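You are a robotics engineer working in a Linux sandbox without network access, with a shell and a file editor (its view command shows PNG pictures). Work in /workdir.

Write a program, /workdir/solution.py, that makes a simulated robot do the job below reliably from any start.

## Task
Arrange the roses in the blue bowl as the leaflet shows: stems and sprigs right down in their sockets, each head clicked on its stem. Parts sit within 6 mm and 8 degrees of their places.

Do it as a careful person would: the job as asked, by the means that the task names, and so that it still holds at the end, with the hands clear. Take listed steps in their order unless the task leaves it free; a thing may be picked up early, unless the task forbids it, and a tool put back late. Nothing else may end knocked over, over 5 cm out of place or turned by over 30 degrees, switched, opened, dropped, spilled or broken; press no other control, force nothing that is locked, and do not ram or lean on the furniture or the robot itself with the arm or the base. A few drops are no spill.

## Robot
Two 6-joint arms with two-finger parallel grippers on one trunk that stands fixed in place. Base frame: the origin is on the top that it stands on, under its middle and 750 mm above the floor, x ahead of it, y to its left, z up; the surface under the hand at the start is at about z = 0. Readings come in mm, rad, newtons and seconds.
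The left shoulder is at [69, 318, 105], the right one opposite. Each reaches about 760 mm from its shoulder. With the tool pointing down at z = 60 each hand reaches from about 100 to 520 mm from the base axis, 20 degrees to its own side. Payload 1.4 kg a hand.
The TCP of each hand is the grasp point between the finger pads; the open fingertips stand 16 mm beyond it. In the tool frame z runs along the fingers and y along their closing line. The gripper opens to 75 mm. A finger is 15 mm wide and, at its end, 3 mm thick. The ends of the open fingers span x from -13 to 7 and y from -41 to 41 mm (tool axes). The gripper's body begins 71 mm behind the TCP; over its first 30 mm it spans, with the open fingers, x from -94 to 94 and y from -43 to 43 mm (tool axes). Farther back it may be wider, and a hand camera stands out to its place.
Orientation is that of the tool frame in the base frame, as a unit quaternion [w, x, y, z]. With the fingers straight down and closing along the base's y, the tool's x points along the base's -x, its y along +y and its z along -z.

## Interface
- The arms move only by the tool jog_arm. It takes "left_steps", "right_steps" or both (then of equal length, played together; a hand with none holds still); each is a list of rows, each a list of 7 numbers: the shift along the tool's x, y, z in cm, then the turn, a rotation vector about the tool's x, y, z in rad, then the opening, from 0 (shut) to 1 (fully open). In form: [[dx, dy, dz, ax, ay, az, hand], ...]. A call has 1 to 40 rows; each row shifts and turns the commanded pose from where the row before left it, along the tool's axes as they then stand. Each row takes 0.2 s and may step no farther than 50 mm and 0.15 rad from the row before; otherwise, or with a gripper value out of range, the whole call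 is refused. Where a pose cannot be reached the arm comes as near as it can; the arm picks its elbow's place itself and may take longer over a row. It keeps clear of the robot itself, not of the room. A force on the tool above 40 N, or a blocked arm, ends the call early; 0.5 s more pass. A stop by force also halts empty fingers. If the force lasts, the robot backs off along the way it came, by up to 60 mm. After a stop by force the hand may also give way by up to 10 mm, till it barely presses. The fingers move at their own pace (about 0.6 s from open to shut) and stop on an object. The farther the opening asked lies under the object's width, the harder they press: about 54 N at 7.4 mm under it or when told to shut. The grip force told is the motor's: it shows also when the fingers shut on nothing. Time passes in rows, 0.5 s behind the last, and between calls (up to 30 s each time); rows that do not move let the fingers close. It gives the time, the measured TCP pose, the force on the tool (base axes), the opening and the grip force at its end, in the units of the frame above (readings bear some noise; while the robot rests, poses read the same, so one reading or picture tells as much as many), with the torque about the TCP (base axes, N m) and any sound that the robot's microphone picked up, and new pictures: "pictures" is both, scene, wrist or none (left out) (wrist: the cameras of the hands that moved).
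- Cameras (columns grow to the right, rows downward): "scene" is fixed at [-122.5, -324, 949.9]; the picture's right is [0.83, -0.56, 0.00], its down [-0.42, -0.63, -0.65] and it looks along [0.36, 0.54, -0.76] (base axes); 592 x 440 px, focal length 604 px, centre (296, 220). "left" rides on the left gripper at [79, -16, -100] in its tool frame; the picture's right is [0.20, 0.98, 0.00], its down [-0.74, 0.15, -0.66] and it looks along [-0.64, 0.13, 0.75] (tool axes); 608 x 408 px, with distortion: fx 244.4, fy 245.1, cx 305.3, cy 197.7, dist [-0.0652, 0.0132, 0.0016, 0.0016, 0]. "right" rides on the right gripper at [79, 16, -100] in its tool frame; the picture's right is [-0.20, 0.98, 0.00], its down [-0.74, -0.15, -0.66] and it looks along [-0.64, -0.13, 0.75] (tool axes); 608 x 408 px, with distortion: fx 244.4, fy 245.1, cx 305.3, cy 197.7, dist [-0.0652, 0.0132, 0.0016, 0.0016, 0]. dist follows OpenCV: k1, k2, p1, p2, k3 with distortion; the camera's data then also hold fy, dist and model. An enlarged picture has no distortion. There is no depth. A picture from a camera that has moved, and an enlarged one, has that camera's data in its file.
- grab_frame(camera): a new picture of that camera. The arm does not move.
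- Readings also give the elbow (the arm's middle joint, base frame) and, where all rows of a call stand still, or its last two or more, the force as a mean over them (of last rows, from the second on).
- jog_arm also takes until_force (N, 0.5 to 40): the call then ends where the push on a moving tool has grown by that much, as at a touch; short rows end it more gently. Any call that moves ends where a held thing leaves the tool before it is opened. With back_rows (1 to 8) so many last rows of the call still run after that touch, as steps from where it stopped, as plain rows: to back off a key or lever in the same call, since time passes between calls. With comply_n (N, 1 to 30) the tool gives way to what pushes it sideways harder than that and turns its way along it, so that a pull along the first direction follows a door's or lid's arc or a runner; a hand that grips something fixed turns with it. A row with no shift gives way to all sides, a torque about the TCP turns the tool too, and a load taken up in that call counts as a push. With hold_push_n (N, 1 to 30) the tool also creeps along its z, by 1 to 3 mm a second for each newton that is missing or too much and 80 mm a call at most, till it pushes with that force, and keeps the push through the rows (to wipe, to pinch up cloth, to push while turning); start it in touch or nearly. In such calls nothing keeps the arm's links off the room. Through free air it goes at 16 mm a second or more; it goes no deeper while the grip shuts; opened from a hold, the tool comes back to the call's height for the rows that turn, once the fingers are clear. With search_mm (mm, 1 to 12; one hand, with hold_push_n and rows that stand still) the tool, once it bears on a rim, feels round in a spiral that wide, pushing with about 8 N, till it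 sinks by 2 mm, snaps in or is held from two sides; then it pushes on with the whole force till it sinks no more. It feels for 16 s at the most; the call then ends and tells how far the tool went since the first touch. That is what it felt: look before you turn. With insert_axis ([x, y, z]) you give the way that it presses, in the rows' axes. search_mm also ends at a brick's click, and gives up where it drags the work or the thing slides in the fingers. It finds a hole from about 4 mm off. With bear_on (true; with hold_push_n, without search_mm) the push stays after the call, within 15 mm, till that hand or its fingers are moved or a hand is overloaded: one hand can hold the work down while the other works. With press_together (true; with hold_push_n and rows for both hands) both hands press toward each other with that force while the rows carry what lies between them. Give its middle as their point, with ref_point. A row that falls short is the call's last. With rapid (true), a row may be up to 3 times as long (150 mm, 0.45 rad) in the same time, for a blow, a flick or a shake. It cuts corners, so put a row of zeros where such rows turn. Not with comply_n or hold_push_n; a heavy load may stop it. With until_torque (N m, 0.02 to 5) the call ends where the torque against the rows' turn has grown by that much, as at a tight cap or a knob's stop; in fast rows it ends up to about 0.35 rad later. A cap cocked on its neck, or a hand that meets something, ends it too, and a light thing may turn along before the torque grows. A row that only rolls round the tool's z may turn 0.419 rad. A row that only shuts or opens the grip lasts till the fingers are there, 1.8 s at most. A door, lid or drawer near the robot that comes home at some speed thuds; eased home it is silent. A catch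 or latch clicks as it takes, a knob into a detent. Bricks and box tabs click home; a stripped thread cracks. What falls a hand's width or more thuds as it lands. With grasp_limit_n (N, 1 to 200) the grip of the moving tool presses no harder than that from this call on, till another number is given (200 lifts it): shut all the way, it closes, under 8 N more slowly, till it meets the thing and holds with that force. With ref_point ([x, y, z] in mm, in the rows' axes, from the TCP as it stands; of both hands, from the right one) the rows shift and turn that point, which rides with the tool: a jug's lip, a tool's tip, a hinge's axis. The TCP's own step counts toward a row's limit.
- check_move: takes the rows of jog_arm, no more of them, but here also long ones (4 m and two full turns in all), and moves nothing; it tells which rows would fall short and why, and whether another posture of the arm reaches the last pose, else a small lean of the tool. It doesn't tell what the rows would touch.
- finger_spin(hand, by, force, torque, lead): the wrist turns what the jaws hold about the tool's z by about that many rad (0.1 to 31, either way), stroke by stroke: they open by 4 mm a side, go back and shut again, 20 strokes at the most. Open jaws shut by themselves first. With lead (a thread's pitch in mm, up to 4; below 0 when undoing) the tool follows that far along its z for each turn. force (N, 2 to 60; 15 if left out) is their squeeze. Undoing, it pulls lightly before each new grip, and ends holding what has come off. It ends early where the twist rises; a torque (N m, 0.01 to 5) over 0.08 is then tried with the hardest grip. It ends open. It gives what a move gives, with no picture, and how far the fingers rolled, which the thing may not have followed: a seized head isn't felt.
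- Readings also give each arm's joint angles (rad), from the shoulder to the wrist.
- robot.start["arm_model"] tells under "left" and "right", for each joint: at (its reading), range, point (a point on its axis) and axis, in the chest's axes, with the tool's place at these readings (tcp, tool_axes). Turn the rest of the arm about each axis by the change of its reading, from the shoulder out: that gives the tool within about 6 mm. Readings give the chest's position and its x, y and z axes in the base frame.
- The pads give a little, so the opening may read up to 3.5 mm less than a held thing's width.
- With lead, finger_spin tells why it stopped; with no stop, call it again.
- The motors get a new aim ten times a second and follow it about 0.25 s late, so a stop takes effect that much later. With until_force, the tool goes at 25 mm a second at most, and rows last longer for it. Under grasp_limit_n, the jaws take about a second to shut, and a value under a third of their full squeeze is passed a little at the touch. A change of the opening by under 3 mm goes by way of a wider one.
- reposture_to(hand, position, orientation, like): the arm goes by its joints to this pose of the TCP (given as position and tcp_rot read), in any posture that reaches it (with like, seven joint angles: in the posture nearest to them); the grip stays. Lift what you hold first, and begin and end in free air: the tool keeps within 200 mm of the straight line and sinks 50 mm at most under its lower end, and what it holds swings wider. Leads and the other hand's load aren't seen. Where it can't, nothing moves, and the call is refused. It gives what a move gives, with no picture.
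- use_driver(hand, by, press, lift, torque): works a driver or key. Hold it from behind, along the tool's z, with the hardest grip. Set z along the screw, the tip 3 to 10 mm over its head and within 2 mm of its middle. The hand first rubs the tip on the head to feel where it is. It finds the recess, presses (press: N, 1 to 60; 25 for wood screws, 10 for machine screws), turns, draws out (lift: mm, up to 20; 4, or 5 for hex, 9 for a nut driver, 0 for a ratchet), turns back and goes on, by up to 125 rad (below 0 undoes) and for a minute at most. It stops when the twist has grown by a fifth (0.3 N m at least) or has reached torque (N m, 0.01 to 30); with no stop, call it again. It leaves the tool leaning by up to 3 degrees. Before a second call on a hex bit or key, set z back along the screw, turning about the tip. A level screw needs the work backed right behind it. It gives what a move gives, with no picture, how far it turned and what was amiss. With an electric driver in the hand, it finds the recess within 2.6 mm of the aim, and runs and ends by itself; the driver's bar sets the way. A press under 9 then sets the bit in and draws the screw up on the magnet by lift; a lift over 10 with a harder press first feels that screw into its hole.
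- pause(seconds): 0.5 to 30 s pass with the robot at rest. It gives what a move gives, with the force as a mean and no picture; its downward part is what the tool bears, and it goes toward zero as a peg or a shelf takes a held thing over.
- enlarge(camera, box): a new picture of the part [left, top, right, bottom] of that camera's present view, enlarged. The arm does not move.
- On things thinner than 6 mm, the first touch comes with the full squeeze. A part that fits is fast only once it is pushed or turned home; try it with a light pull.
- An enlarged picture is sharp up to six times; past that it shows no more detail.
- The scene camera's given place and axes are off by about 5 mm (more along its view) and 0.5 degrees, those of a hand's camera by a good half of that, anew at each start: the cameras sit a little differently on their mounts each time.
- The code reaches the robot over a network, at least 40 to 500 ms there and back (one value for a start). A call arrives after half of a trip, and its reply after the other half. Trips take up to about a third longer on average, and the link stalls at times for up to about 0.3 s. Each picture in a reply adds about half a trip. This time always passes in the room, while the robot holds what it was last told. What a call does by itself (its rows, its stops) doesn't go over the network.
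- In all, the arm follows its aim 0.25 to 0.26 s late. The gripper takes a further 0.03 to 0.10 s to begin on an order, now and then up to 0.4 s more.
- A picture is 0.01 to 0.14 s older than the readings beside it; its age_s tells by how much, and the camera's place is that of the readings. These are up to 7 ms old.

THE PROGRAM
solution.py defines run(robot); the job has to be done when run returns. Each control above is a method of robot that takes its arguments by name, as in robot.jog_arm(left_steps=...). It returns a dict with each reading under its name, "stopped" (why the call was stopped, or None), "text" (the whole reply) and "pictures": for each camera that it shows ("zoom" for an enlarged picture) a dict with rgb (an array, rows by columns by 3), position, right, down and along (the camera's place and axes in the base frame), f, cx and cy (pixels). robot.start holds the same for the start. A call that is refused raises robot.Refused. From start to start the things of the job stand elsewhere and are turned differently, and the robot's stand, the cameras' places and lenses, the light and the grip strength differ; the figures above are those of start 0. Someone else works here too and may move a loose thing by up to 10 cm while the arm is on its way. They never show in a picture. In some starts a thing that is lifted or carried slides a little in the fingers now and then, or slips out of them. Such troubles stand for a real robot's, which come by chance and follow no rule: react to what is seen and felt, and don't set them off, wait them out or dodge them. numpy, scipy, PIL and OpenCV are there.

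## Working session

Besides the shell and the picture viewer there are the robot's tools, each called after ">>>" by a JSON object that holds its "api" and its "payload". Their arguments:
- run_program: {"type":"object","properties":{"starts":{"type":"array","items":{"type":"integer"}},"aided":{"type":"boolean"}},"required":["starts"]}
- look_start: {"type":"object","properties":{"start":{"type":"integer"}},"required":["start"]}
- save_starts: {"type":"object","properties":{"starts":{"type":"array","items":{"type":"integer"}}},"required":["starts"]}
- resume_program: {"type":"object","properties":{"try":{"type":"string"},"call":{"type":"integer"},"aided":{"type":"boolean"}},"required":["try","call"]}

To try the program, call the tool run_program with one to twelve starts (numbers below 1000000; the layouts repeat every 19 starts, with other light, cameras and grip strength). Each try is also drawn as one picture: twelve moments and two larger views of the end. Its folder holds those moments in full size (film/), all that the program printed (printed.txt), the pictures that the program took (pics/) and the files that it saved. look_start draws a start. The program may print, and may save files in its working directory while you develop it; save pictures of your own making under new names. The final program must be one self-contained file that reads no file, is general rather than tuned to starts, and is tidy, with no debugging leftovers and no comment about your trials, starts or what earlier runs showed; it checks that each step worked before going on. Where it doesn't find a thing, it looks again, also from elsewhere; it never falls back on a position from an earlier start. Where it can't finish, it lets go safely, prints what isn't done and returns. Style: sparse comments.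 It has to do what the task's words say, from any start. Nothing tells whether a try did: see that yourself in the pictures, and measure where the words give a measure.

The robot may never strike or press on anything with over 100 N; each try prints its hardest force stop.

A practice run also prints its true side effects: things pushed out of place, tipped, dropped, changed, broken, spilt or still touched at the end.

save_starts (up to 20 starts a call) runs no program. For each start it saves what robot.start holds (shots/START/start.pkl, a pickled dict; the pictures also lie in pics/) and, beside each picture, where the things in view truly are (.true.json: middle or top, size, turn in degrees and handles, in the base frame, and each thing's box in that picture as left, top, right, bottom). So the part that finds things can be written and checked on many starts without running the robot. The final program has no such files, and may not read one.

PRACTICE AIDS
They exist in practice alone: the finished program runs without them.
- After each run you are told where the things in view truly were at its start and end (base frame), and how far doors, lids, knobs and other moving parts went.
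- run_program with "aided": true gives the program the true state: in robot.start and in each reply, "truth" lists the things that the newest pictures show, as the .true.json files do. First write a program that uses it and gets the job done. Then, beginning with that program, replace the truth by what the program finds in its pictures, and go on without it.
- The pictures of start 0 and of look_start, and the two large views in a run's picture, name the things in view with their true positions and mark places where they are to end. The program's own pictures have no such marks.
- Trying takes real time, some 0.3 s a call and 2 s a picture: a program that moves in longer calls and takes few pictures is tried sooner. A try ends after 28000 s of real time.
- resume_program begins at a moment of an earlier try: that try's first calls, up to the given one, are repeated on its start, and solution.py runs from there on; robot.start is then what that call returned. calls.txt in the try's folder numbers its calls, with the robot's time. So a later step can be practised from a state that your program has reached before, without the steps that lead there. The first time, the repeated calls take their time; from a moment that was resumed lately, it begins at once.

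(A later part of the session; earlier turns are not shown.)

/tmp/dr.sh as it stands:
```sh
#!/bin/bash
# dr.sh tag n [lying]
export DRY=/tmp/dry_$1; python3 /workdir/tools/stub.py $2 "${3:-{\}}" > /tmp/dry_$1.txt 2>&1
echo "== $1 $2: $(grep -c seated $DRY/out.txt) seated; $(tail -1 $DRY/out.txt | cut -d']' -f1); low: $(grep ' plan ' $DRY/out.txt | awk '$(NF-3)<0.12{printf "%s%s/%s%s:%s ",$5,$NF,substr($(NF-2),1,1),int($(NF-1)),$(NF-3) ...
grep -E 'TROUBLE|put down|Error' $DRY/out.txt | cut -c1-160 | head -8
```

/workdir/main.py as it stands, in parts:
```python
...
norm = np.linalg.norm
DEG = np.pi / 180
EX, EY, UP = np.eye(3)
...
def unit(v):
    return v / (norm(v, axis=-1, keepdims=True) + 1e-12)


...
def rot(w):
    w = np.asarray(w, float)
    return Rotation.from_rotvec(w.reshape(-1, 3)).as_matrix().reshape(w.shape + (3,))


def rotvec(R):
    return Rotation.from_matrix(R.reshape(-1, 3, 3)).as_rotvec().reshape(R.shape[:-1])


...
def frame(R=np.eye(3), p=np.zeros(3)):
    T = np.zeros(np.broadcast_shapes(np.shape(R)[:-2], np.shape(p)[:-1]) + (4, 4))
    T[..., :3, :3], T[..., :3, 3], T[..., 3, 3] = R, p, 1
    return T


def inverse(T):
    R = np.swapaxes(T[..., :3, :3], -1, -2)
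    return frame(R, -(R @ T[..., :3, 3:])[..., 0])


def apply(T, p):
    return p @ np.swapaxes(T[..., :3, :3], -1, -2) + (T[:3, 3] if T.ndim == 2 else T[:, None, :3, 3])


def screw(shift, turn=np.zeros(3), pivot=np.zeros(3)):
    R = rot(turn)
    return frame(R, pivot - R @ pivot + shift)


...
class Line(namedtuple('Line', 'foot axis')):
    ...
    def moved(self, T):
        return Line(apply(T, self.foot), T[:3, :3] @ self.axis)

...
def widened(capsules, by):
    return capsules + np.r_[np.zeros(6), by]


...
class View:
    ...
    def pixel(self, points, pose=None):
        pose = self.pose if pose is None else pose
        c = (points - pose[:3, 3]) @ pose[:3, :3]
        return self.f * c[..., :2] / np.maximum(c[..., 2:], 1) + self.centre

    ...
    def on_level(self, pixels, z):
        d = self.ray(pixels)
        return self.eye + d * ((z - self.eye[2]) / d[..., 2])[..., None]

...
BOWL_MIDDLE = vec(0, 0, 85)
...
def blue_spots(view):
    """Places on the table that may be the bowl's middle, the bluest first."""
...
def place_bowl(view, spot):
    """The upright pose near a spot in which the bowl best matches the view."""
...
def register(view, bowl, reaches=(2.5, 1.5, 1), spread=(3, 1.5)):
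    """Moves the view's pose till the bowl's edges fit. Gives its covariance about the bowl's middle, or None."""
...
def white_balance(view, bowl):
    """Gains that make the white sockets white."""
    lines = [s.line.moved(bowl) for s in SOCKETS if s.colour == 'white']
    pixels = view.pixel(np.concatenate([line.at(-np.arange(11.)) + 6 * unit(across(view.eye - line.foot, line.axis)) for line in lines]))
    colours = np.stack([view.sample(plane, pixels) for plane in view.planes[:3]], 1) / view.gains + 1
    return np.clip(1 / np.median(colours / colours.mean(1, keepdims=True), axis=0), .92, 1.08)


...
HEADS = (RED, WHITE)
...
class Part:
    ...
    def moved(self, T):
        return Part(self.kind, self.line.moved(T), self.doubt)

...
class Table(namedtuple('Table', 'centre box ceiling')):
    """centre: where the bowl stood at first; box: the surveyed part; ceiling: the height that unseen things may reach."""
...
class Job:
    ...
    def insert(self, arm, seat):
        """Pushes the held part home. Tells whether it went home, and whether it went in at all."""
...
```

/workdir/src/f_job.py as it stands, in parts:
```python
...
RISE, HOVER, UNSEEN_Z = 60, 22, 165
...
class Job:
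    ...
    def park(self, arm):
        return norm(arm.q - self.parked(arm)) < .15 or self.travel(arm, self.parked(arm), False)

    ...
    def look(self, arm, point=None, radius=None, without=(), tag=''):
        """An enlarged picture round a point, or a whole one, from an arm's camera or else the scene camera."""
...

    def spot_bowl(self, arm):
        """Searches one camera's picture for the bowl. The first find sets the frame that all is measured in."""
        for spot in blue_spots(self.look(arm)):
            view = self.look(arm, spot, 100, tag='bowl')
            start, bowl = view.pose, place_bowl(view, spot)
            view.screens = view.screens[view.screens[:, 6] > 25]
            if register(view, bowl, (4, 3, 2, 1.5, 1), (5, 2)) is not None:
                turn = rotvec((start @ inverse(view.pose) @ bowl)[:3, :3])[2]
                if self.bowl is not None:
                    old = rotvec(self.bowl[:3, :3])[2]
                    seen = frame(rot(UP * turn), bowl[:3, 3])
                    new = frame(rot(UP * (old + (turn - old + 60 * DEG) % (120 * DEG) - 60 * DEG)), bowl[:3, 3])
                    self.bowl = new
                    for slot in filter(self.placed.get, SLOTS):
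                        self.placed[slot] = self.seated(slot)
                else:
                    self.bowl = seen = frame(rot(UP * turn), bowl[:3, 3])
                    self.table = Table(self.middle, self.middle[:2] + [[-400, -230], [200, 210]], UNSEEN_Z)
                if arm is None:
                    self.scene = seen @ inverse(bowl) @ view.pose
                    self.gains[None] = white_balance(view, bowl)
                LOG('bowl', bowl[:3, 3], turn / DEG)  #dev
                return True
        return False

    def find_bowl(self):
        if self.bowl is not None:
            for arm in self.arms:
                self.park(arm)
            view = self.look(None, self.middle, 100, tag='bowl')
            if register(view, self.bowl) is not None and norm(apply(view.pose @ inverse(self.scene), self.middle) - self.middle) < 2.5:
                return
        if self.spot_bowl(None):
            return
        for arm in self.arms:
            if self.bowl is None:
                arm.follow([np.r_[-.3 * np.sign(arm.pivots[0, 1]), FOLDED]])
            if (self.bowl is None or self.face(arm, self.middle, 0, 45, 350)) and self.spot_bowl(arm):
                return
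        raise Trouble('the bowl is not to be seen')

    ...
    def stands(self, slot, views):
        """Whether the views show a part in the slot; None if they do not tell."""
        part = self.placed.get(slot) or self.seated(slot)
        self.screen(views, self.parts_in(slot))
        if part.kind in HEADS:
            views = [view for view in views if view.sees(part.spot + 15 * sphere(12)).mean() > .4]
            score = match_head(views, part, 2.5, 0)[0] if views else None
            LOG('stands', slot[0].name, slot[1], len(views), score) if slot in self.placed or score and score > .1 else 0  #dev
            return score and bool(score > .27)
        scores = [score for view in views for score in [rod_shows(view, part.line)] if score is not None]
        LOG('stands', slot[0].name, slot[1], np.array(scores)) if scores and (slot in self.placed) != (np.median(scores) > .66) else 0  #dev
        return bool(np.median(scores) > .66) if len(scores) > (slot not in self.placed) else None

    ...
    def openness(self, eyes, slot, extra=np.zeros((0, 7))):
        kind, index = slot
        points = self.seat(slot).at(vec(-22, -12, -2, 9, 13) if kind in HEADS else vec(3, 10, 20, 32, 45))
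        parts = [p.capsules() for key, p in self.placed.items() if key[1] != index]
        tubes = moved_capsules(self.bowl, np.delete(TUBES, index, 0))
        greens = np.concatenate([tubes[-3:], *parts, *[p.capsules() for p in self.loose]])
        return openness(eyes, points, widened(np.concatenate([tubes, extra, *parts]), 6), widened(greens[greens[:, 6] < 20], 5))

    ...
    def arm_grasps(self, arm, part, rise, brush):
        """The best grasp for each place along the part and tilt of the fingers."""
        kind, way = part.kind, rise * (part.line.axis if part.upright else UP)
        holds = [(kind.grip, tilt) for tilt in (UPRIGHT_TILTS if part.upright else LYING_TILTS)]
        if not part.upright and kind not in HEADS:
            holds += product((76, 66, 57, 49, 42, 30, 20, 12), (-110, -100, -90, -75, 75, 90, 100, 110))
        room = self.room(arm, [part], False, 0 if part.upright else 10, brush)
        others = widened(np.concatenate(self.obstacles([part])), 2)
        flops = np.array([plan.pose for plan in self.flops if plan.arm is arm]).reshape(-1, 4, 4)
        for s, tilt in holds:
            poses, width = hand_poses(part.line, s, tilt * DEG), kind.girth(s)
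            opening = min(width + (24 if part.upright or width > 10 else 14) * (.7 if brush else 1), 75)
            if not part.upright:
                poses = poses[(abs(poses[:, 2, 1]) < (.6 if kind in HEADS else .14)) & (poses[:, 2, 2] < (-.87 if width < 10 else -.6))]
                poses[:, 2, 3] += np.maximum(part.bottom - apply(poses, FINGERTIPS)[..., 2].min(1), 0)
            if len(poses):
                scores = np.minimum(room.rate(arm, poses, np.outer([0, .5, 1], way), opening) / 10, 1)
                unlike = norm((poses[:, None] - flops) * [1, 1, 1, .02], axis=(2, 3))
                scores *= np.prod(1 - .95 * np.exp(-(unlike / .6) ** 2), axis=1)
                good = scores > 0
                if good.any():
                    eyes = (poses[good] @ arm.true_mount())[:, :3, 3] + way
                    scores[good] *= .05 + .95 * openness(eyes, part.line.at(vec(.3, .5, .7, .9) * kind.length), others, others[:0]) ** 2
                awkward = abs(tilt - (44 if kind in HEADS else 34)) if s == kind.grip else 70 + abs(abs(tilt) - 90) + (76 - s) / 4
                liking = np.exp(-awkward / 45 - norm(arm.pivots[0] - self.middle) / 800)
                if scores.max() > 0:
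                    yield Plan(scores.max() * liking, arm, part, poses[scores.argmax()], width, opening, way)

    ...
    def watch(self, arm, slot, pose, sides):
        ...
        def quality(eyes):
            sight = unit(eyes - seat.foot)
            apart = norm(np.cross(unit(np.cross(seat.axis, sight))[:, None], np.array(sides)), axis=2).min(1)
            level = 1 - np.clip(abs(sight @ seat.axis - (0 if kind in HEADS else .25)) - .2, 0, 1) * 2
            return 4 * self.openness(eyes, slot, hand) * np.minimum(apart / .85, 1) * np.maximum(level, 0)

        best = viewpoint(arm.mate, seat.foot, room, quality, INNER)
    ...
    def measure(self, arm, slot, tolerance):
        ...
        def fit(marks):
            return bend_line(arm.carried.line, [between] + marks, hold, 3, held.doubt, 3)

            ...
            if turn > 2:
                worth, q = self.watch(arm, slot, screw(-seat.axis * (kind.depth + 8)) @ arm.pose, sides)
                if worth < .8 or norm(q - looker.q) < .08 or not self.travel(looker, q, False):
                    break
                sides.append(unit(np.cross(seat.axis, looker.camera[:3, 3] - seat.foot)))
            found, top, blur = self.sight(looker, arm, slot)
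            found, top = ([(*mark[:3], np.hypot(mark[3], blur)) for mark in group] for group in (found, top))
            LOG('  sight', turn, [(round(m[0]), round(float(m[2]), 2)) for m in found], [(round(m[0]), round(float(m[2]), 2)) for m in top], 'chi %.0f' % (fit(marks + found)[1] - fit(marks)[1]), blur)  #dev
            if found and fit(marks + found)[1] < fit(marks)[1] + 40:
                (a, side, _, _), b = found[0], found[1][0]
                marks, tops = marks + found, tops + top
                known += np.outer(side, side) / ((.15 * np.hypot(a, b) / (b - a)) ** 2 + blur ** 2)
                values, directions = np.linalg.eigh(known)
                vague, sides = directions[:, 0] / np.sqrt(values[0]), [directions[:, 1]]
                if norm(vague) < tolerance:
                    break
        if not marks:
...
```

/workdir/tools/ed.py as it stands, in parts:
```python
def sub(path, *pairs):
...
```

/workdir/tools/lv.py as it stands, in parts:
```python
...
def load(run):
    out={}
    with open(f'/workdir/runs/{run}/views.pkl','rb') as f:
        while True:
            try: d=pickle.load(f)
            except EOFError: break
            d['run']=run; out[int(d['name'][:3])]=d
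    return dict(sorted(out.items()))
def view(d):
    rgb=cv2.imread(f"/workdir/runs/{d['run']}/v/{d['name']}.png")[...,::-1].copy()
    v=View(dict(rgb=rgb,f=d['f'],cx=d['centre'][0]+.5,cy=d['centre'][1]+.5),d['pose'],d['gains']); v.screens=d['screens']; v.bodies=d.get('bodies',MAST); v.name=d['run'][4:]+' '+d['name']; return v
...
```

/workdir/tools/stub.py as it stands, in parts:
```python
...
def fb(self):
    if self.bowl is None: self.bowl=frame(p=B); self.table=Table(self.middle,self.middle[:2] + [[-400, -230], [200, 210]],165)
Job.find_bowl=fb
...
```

View /tmp/a.png

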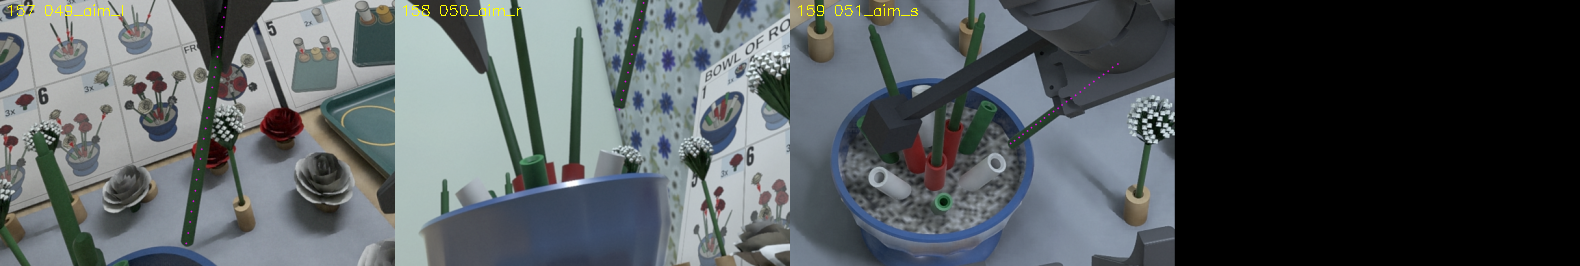

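```bash
cd /workdir && awk -F'[[ ]' '$2>=530 && $2<=572' runs/017_start103/out.txt | cut -c1-170 | grep -v stands; echo;  awk -F'[[ ]' '$2>=612 && $2<=680' runs/017_start101/out.txt | grep -v 'reply None\|option' | cut -c1-170 | head -40
```

```text
[530 849s cpu111]   sight 0 [(1, 2.63), (7, 2.52), (0, 1.45)] [(78, -1.62), (111, -2.55), (122, -0.67)] chi 1 0.15
[531 849s cpu111]   sight 1 [(1, -0.39), (7, -0.36), (0, 0.79)] [(78, -2.69), (111, -2.94), (122, -0.5)] chi 3 0.15
[531 849s cpu111] align [ 6.02 -5.77  1.23] slant 0.4 height 19.7 [-1.21 -0.47 -1.45] [-0.69  0.02 -0.73] 0.26
[533 851s cpu111]   sight 0 [(1, -0.03), (7, -0.02), (0, 0.56)] [(78, 0.61), (111, 0.53), (122, 0.23)] chi 0 0.15
[534 851s cpu111]   sight 1 [(1, 0.09), (7, 0.15), (0, 0.35)] [(78, 0.05), (111, -0.04), (122, -0.5)] chi 0 0.15
[534 851s cpu111] align [-0.68  0.51 -0.06] slant 0.1 height 7.5 [-1.6  -0.4  -1.68] [-0.69  0.02 -0.73] 0.27
[535 853s cpu111] push 8 0.00 0.00 reached 6.6 [ 0.57 -0.3  -0.02] [3.  2.3 1.8] 46.40  
[536 855s cpu111] push 7.61 3 0 reached 9.5 [ 0.07 -0.7   0.36] [4.4 2.5 3.3] 46.40   snap
[541 859s cpu111] seated white head 3
[541 859s cpu112] plan white head [333.39  46.29   8.7 ] 0.47 left 44.00 4
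[543 865s cpu112] route left [19.31  8.76] 14 3
[548 875s cpu112] sight 0.48 [-2.12  0.63  0.  ]
[552 882s cpu112] grip 46.40
[553 883s cpu112] stage 4 left 15.34 2.52
[553 883s cpu113] route left [ 8.46 20.98] 20 3
[560 903s cpu113]   sight 0 [(1, -0.05), (7, -0.06), (0, -0.42)] [(78, 0.68), (111, 0.69), (122, -1.1)] chi 0 0.15
[561 903s cpu113]   sight 1 [(1, -0.71), (7, -0.81), (0, 1.53)] [(78, -0.85), (111, -1.0), (122, 0.5)] chi 13 0.15
[561 903s cpu113] align [0.8  0.12 0.51] slant 1.4 height 22.8 [-1.99 -0.06  0.46] [-0.7  -0.01 -0.71] 0.55
[564 908s cpu113]   sight 0 [(1, -0.08), (7, -0.12), (0, -1.08)] [(78, 0.33), (111, -0.08), (122, -0.93)] chi 0 0.15
[565 908s cpu113]   sight 1 [(1, 0.25), (7, 0.2), (0, 1.34)] [(78, 0.07), (111, -0.11), (122, 0.74)] chi 15 0.15
[565 908s cpu113] align [0.19 0.4  0.12] slant 0.7 height 7.6 [-1.83 -0.12 -0.12] [-0.7  -0.01 -0.71] 0.55
[566 910s cpu113] push 8 0.00 0.00 reached 6.0 [1.37 0.96 0.86] [0.3 1.1 1.6] 46.40  
[567 912s cpu113] push 6.96 3 0 reached 9.0 [-0.33  1.37 -0.22] [ 1.   0.2 -0.2] 46.40   snap
[572 916s cpu113] seated white head 4
[572 916s cpu114] route left [ 12.86 118.05] 53 2

[612 1232s cpu126] push 8 0.00 0.00 reached -0.3 [3.85 1.32 2.37] [-0.7 -0.4  1.4] 45.80                  
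[614 1237s cpu126] settle right 1 [-0.72  0.05  2.73]
[615 1239s cpu126] push 8 0.00 0.00 reached 5.7 [-1.04  0.2  -0.64] [0.6 0.4 1.4] 45.80                     
[616 1243s cpu126] push 6.69 3 0 reached 11.1 [-0.67 -1.17 -0.42] [-1.1 -0.5  2.4] 45.80                      
[617 1247s cpu126] push 9 5 0.50 reached 13.1 [ 0.36 -1.31  0.22] [-1.2  0.7  3.8] 45.80                       
[618 1252s cpu126]   reply stopped in row 19 (right hand): the arm was blocked; the commanded pose is now the measured one ['stops so far: 1', 'stopped in row 19 (right h
[618 1252s cpu126] TROUBLE the right arm was stopped: stopped in row 19 (right hand): the arm was blocked; the commanded pose is now the measured one
[624 1266s cpu131] stage 4 right 17.77 -0.72
[627 1281s cpu132]   sight 0 [] [] chi 0 0
[627 1281s cpu132]   sight 1 [] [] chi 0 0
[628 1281s cpu132]   sight 2 [] [] chi 0 0
[628 1281s cpu133] TROUBLE the white head does not show over its seat
[634 1296s cpu139] stage 4 right 16.38 -0.72
[637 1312s cpu140]   sight 0 [] [] chi 0 0
[637 1312s cpu140]   sight 1 [] [] chi 0 0
[638 1312s cpu140]   sight 2 [] [] chi 0 0
[638 1312s cpu141] TROUBLE the white head does not show over its seat
[644 1328s cpu169] put down Line(foot=array([142.85,  90.26,   9.69]), axis=array([-0.75,  0.39,  0.53])) 0.00 41
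[651 1375s cpu170] settle right 1 [ 0.9  -0.93 -1.21]
[655 1382s cpu170] plan white head [142.85  90.26   9.69] 0.00 right 60.00 4
[658 1384s cpu170] sight 0.57 [ 4.43 -0.47  0.  ]
[662 1393s cpu170] grip 46.20
[663 1396s cpu171] stage 4 right 16.34 -inf
[666 1402s cpu172]   sight 0 [(1, -1.99), (7, -1.65), (0, 0.15)] [(82, -0.16), (111, -0.25), (122, -0.96)] chi 0 0.15
[666 1402s cpu172]   sight 1 [] [] chi 0 0
[667 1402s cpu172]   sight 2 [] [(78, -0.29), (110, -0.11)] chi 0 0.35
[667 1402s cpu173] align [0.42 0.48 0.26] slant 3.1 height 25.6 [ 0.13 -0.02 -1.56] [-0.86 -0.05 -0.51] 3.00
[670 1410s cpu173]   sight 0 [(1, -0.02), (7, 0.01), (0, -0.1)] [(81, 0.65), (111, 0.69), (122, 0.25)] chi 0 0.15
[670 1410s cpu173]   sight 1 [] [] chi 0 0
[671 1410s cpu173]   sight 2 [] [] chi 0 0
[671 1410s cpu174] align [-0.   -0.86 -0.01] slant 0.0 height 7.8 [ 0.22 -0.07 -1.53] [-0.86 -0.05 -0.51] 3.00
[672 1415s cpu174] push 8 0.00 0.00 reached 2.9 [ 1.73 -0.37  1.06] [-0.4  0.3  1. ] 46.20  
[673 1417s cpu174] push 8 0.00 0.70 reached 5.9 [0.19 0.31 0.12] [-1.5 -5.4 -2.8] 46.20   
[674 1420s cpu174] push 6.94 3 0 reached 9.8 [ 0.02 -1.4   0.  ] [-2.3  1.9  2. ] 46.20    
[675 1424s cpu174] push 9 5 0.50 reached 10.6 [ 0.04 -0.16  0.02] [-2.7 -0.1  3.5] 46.20     
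[676 1428s cpu174] push 9 8 0.70 reached 12.1 [-0.37 -0.2  -0.23] [-4.4 -0.6  5.9] 46.20      
[678 1435s cpu174] settle right 1 [-1.25  0.33  2.33]
[679 1437s cpu174] push 8 0.00 0.00 reached 11.2 [-1.71  0.1  -1.13] [0.5 3.3 0.5] 46.20         
[680 1440s cpu174] push 9 3 0 reached 15.6 [-0.49 -1.03 -0.23] [-1.8  1.1  2.5] 46.20          
```

View /workdir/runs/017_start101/film.png

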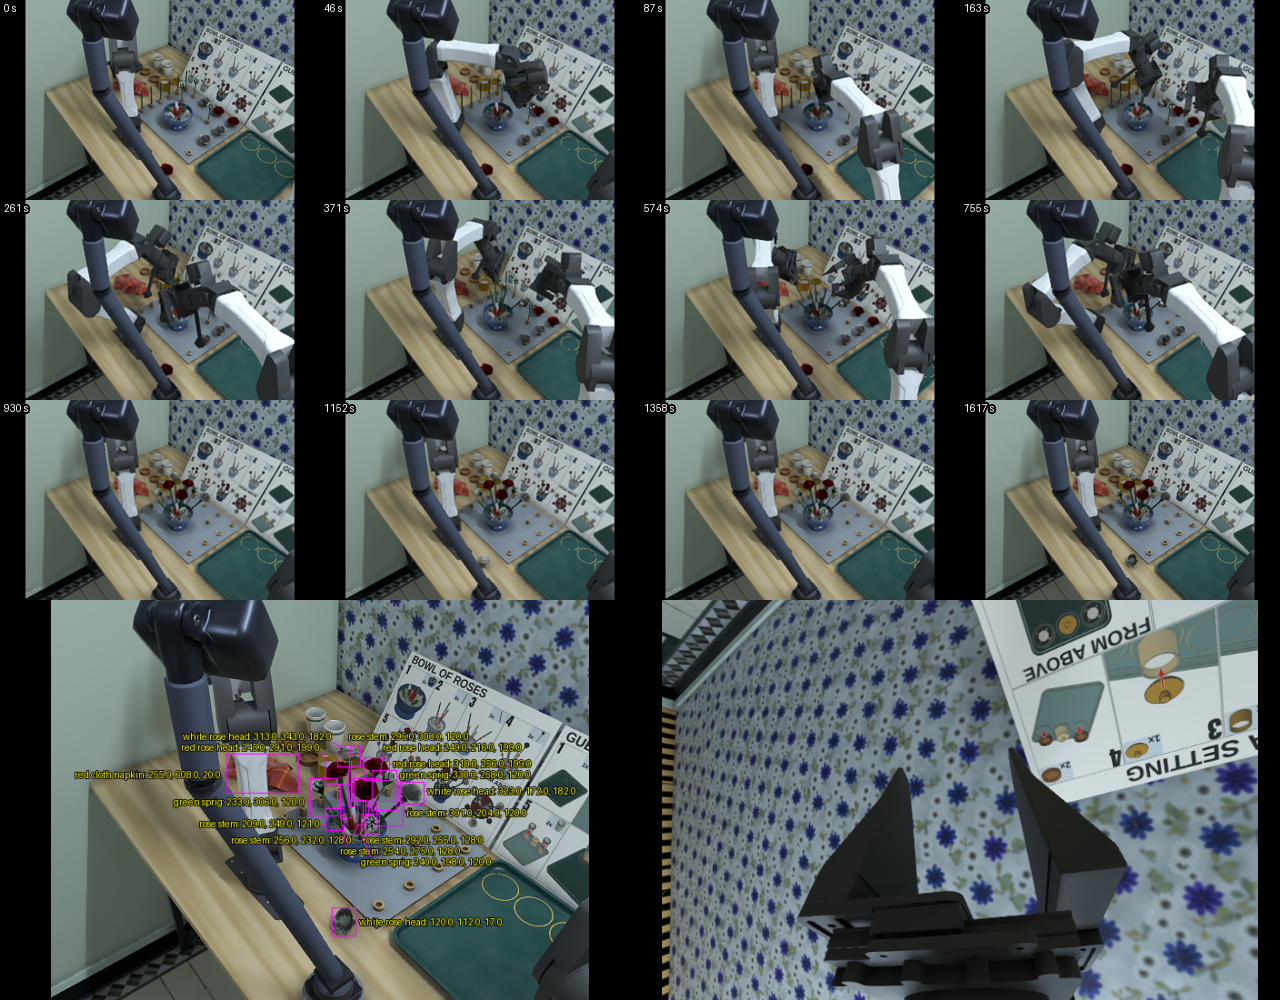

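```bash
cd /workdir && cat > /tmp/b9.py <<'EOF'
import sys; sys.path.insert(0,'/workdir/tools')
from bench import *
main.LOG=lambda *a:0
for run in sys.argv[1:]:
    run=os.path.basename(run); s=[]
    for d in load(run).values():
        if 'bowl_s' in d['name'] and d['bowl'] is not None:
            v=view(d); old=d['bowl']; start=v.pose; v.screens=v.screens[v.screens[:,6]>25]
            b=place_bowl(v,apply(old,BOWL_MIDDLE)+vec(8,-6,0))
            if register(v,b,(4,3,2,1.5,1),(5,2)) is None: s.append('%d:None'%len(d['placed'])); continue
            px=v.pixel(apply(b,BOWL_MIDDLE)); turn=rotvec((start@inverse(v.pose)@b@inverse(old))[:3,:3])[2]/DEG; v.pose=start
            m=v.on_level(px,85)-apply(old,BOWL_MIDDLE)
            s.append('%d:%.1f/%.1f'%(len(d['placed']),norm(m),(turn+60)%120-60))
    print(run[-3:],' '.join(s),flush=True)
EOF
(python3 /tmp/b9.py runs/015_* runs/016_* > /tmp/o1.txt &) ; python3 /tmp/b9.py runs/017_*; sleep 20; cat /tmp/o1.txt
```

```text
101 0:0.0/0.0 14:0.0/-0.0 14:0.0/-0.0 14:0.0/-0.0 14:0.0/-0.0 14:0.0/-0.0 14:0.0/-0.0 14:0.0/-0.0 14:0.0/0.1
103 0:0.0/0.0 3:0.0/0.0 15:0.1/-0.0
104 0:0.0/0.0 3:0.0/0.0 15:0.1/-0.1 14:0.1/-0.0
107 0:0.0/0.0 15:0.0/0.0
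108 0:0.0/0.0 15:0.0/-0.0 14:0.1/0.1
t95 0:0.0/-0.0 3:0.0/0.0 15:0.0/-0.0
t97 0:0.0/-0.0 15:0.0/0.0
t99 0:0.0/-0.0 15:0.0/-0.0
t48 0:0.0/-0.0 3:0.0/-0.0 15:0.1/-0.0
t49 0:0.0/0.0 14:0.0/0.0 15:0.0/0.0
t50 0:0.0/-0.0 0:0.4/-0.3 11:0.1/-0.0 15:0.1/0.0
t61 0:0.0/-0.0 15:0.0/0.1
t63 0:0.0/-0.0 11:0.0/-0.1 15:0.1/0.0 15:3.2/4.1
t65 0:0.0/-0.0 8:0.0/-0.0 8:0.0/-0.0 8:0.0/-0.0 8:0.0/-0.0 8:0.0/-0.0 8:0.0/-0.0 8:0.0/-0.0 8:0.0/-0.0 14:0.0/-0.0
t57 0:0.0/-0.0 7:0.0/0.0 8:0.0/0.0 8:0.1/0.0 8:23.8/33.8 8:25.3/20.5 8:0.0/-0.0 8:0.0/-0.0 8:0.0/-0.0 8:0.0/-0.0 8:0.0/-0.0 8:0.0/-0.0 9:0.0/-0.0 10:0.0/-0.0 10:0.0/-0.0 10:0.0/-0.0 10:0.0/-0.0 10:0.0/-0.0 10:0.0/-0.0 10:0.0/-0.0 10:0.0/-0.0 13:0.0/-0.1
t59 0:0.0/0.0 5:0.0/0.0 5:0.0/0.0 5:0.0/0.0 5:0.0/0.0 5:0.0/0.0 5:0.0/0.0 5:0.0/0.0 5:0.0/-0.0 7:0.0/-0.0 7:0.0/-0.0 7:0.0/-0.0 7:0.0/-0.0 7:0.0/-0.0 7:0.0/-0.0 7:0.0/-0.0 7:0.0/-0.0 12:0.0/-0.0
```

```bash
cd /workdir && sed -i "s/v=view(d); old=d\['bowl'\]; start=v.pose;/v=view(d); old=d['bowl']; start=v.pose=[e for e in load(run).values() if 'wide_s' in e['name']][0]['pose'];/" /tmp/b9.py; (python3 /tmp/b9.py runs/015_* > /tmp/o1.txt &) ; python3 /tmp/b9.py runs/017_*; sleep 8; cat /tmp/o1.txt; for s in 104 108; do grep stands runs/017_start$s/out.txt | tail -14 | cut -d']' -f2- | sed 's/stands//' | tr '\n' ';'; echo; done
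```

```text
101 0:0.0/0.0 14:0.3/0.1 14:0.3/0.1 14:0.3/0.1 14:0.3/0.1 14:0.3/0.4 14:0.3/0.4 14:0.3/0.4 14:2.0/3.7
103 0:0.0/-0.0 3:0.2/0.0 15:0.3/0.2
104 0:0.0/0.0 3:0.1/0.1 15:0.3/0.2 14:0.3/0.2
107 0:0.0/0.0 15:0.2/0.2
108 0:0.0/0.1 15:0.2/0.1 14:0.2/0.0
t95 0:0.0/0.0 3:0.1/0.1 15:0.2/-0.0
t97 0:0.0/-0.0 15:0.1/0.0
t99 0:0.1/0.0 15:0.3/0.1
t48 0:0.1/0.0 3:0.2/0.0 15:0.3/0.1
t49 0:0.1/0.0 14:0.0/-0.0 15:0.1/-0.1
t50 0:0.4/-0.0 0:0.4/-0.0 11:0.3/0.3 15:0.2/0.3
t61 0:0.0/-0.0 15:0.1/-0.1
t63 0:0.0/0.0 11:0.1/0.2 15:1.6/3.0 15:1.6/2.9
t65 0:0.0/-0.0 8:0.2/-0.0 8:0.2/-0.0 8:0.2/-0.0 8:0.2/-0.0 8:0.2/-0.1 8:0.2/-0.0 8:0.2/-0.1 8:0.2/-0.0 14:0.1/-0.1
  white head 5 6 0.30;  white head 4 5 0.52;  white head 3 4 0.49;  red head 2 5 0.71;  red head 1 6 0.79;  red head 0 6 0.70;  sprig 8 [0.01 0.41 1.  ];  white head 5 8 0.40;  white head 4 8 0.47;  white head 3 10 0.46;  red head 2 9 0.72;  red head 1 8 0.82;  red head 0 10 0.68;  sprig 8 [0.98 0.87 0.91 1.  ];
  white head 5 4 0.46;  white head 4 5 0.48;  white head 3 5 0.66;  red head 2 6 0.74;  red head 1 5 0.90;  red head 0 5 0.91;  sprig 7 [0.99 0.14];  white head 5 10 0.48;  white head 4 9 0.53;  white head 3 8 0.68;  red head 2 10 0.77;  red head 1 9 0.82;  red head 0 9 0.76;  sprig 7 [0.96 0.98 0.98];
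```

```bash
cd /workdir && cat > /tmp/e4.py <<'EOF'
import sys; sys.path.insert(0,'/workdir/tools')
from ed import sub
sub('src/f_job.py',
("    def spot_bowl","        for arm in self.arms:\n            if self.bowl is None:"),'''    def spot_bowl(self, arm):
        """Searches one camera's picture for the bowl. The first find sets the frame that all is measured in."""
        for spot in blue_spots(self.look(arm)):
            view = self.look(arm, spot, 100, tag='bowl')
            start, bowl = view.pose, place_bowl(view, spot)
            view.screens = view.screens[view.screens[:, 6] > 25]
            if register(view, bowl, (4, 3, 2, 1.5, 1), (5, 2)) is None:
                continue
            fitted, pixel = view.pose, view.pixel(apply(bowl, BOWL_MIDDLE))
            if arm not in self.gains:
                self.gains[arm] = white_balance(view, bowl)
            view.pose = start
            middle, turn = view.on_level(pixel, BOWL_MIDDLE[2]), rotvec((start @ inverse(fitted) @ bowl)[:3, :3])[2]
            LOG('bowl', middle, turn / DEG)  #dev
            if self.bowl is None:
                self.bowl = frame(rot(UP * turn), middle - BOWL_MIDDLE)
                self.table = Table(middle, middle[:2] + [[-400, -230], [200, 210]], UNSEEN_Z)
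                if arm is None:
                    self.scene = self.bowl @ inverse(bowl) @ fitted
            turn = (turn - rotvec(self.bowl[:3, :3])[2] + 60 * DEG) % (120 * DEG) - 60 * DEG
            if norm(middle - self.middle) + 70 * abs(turn) > (4 if arm else 1.3):
                move = screw(middle - self.middle, turn * UP, self.middle)
                self.bowl, self.placed = move @ self.bowl, {slot: part.moved(move) for slot, part in self.placed.items()}
                LOG('bowl moved', move[:3, 3], turn / DEG)  #dev
            return True
        return False

    def find_bowl(self):
        if self.bowl is not None:
            for arm in self.arms:
                self.park(arm)
        if self.spot_bowl(None):
            return
''',
"return bool(np.median(scores) > .66) if len(scores) > (slot not in self.placed) else None",
"return bool(np.percentile(scores, 75 if slot in self.placed else 50) > .66) if len(scores) > (slot not in self.placed) else None",
"others, others[:0]) ** 2","others, greens) ** 2",
"""        flops = np.array(""","""        greens = widened(others[others[:, 6] < 6], 4)
        flops = np.array(""",
"""            return 4 * self.openness(eyes, slot, hand) * np.minimum(apart / .85, 1) * np.maximum(level, 0)
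""","""            over_rim = 1 if kind in HEADS else np.clip(unit(eyes - self.middle)[:, 2] / .18, .2, 1)
            return 4 * self.openness(eyes, slot, hand) * np.minimum(apart / .85, 1) * np.maximum(level, 0) * over_rim
""",
"fit(marks)[1] + 40:","fit(marks)[1] + (150 if kind in HEADS else 40):")
sub('tools/stub.py',"self.middle[:2] + [[-400, -230], [200, 210]],165)","self.middle[:2] + [[-400, -230], [200, 210]],165)")
EOF
python3 /tmp/e4.py && ./build.sh && (for n in 6 9; do /tmp/dr.sh a $n; done > /tmp/o1.txt 2>&1 &); /tmp/dr.sh b 2; /tmp/dr.sh b 13; sleep 15; cat /tmp/o1.txt
```

```text
== b 2: 15 seated; [467 622s cpu52; low:  w: 
[180 220s cpu21] TROUBLE no stem is to be seen
== b 13: 15 seated; [416 583s cpu45; low:  w: 
== a 6: 15 seated; [416 565s cpu49; low: white4/r52:0.02  w: 
== a 9: 15 seated; [416 568s cpu45; low:  w: 
```

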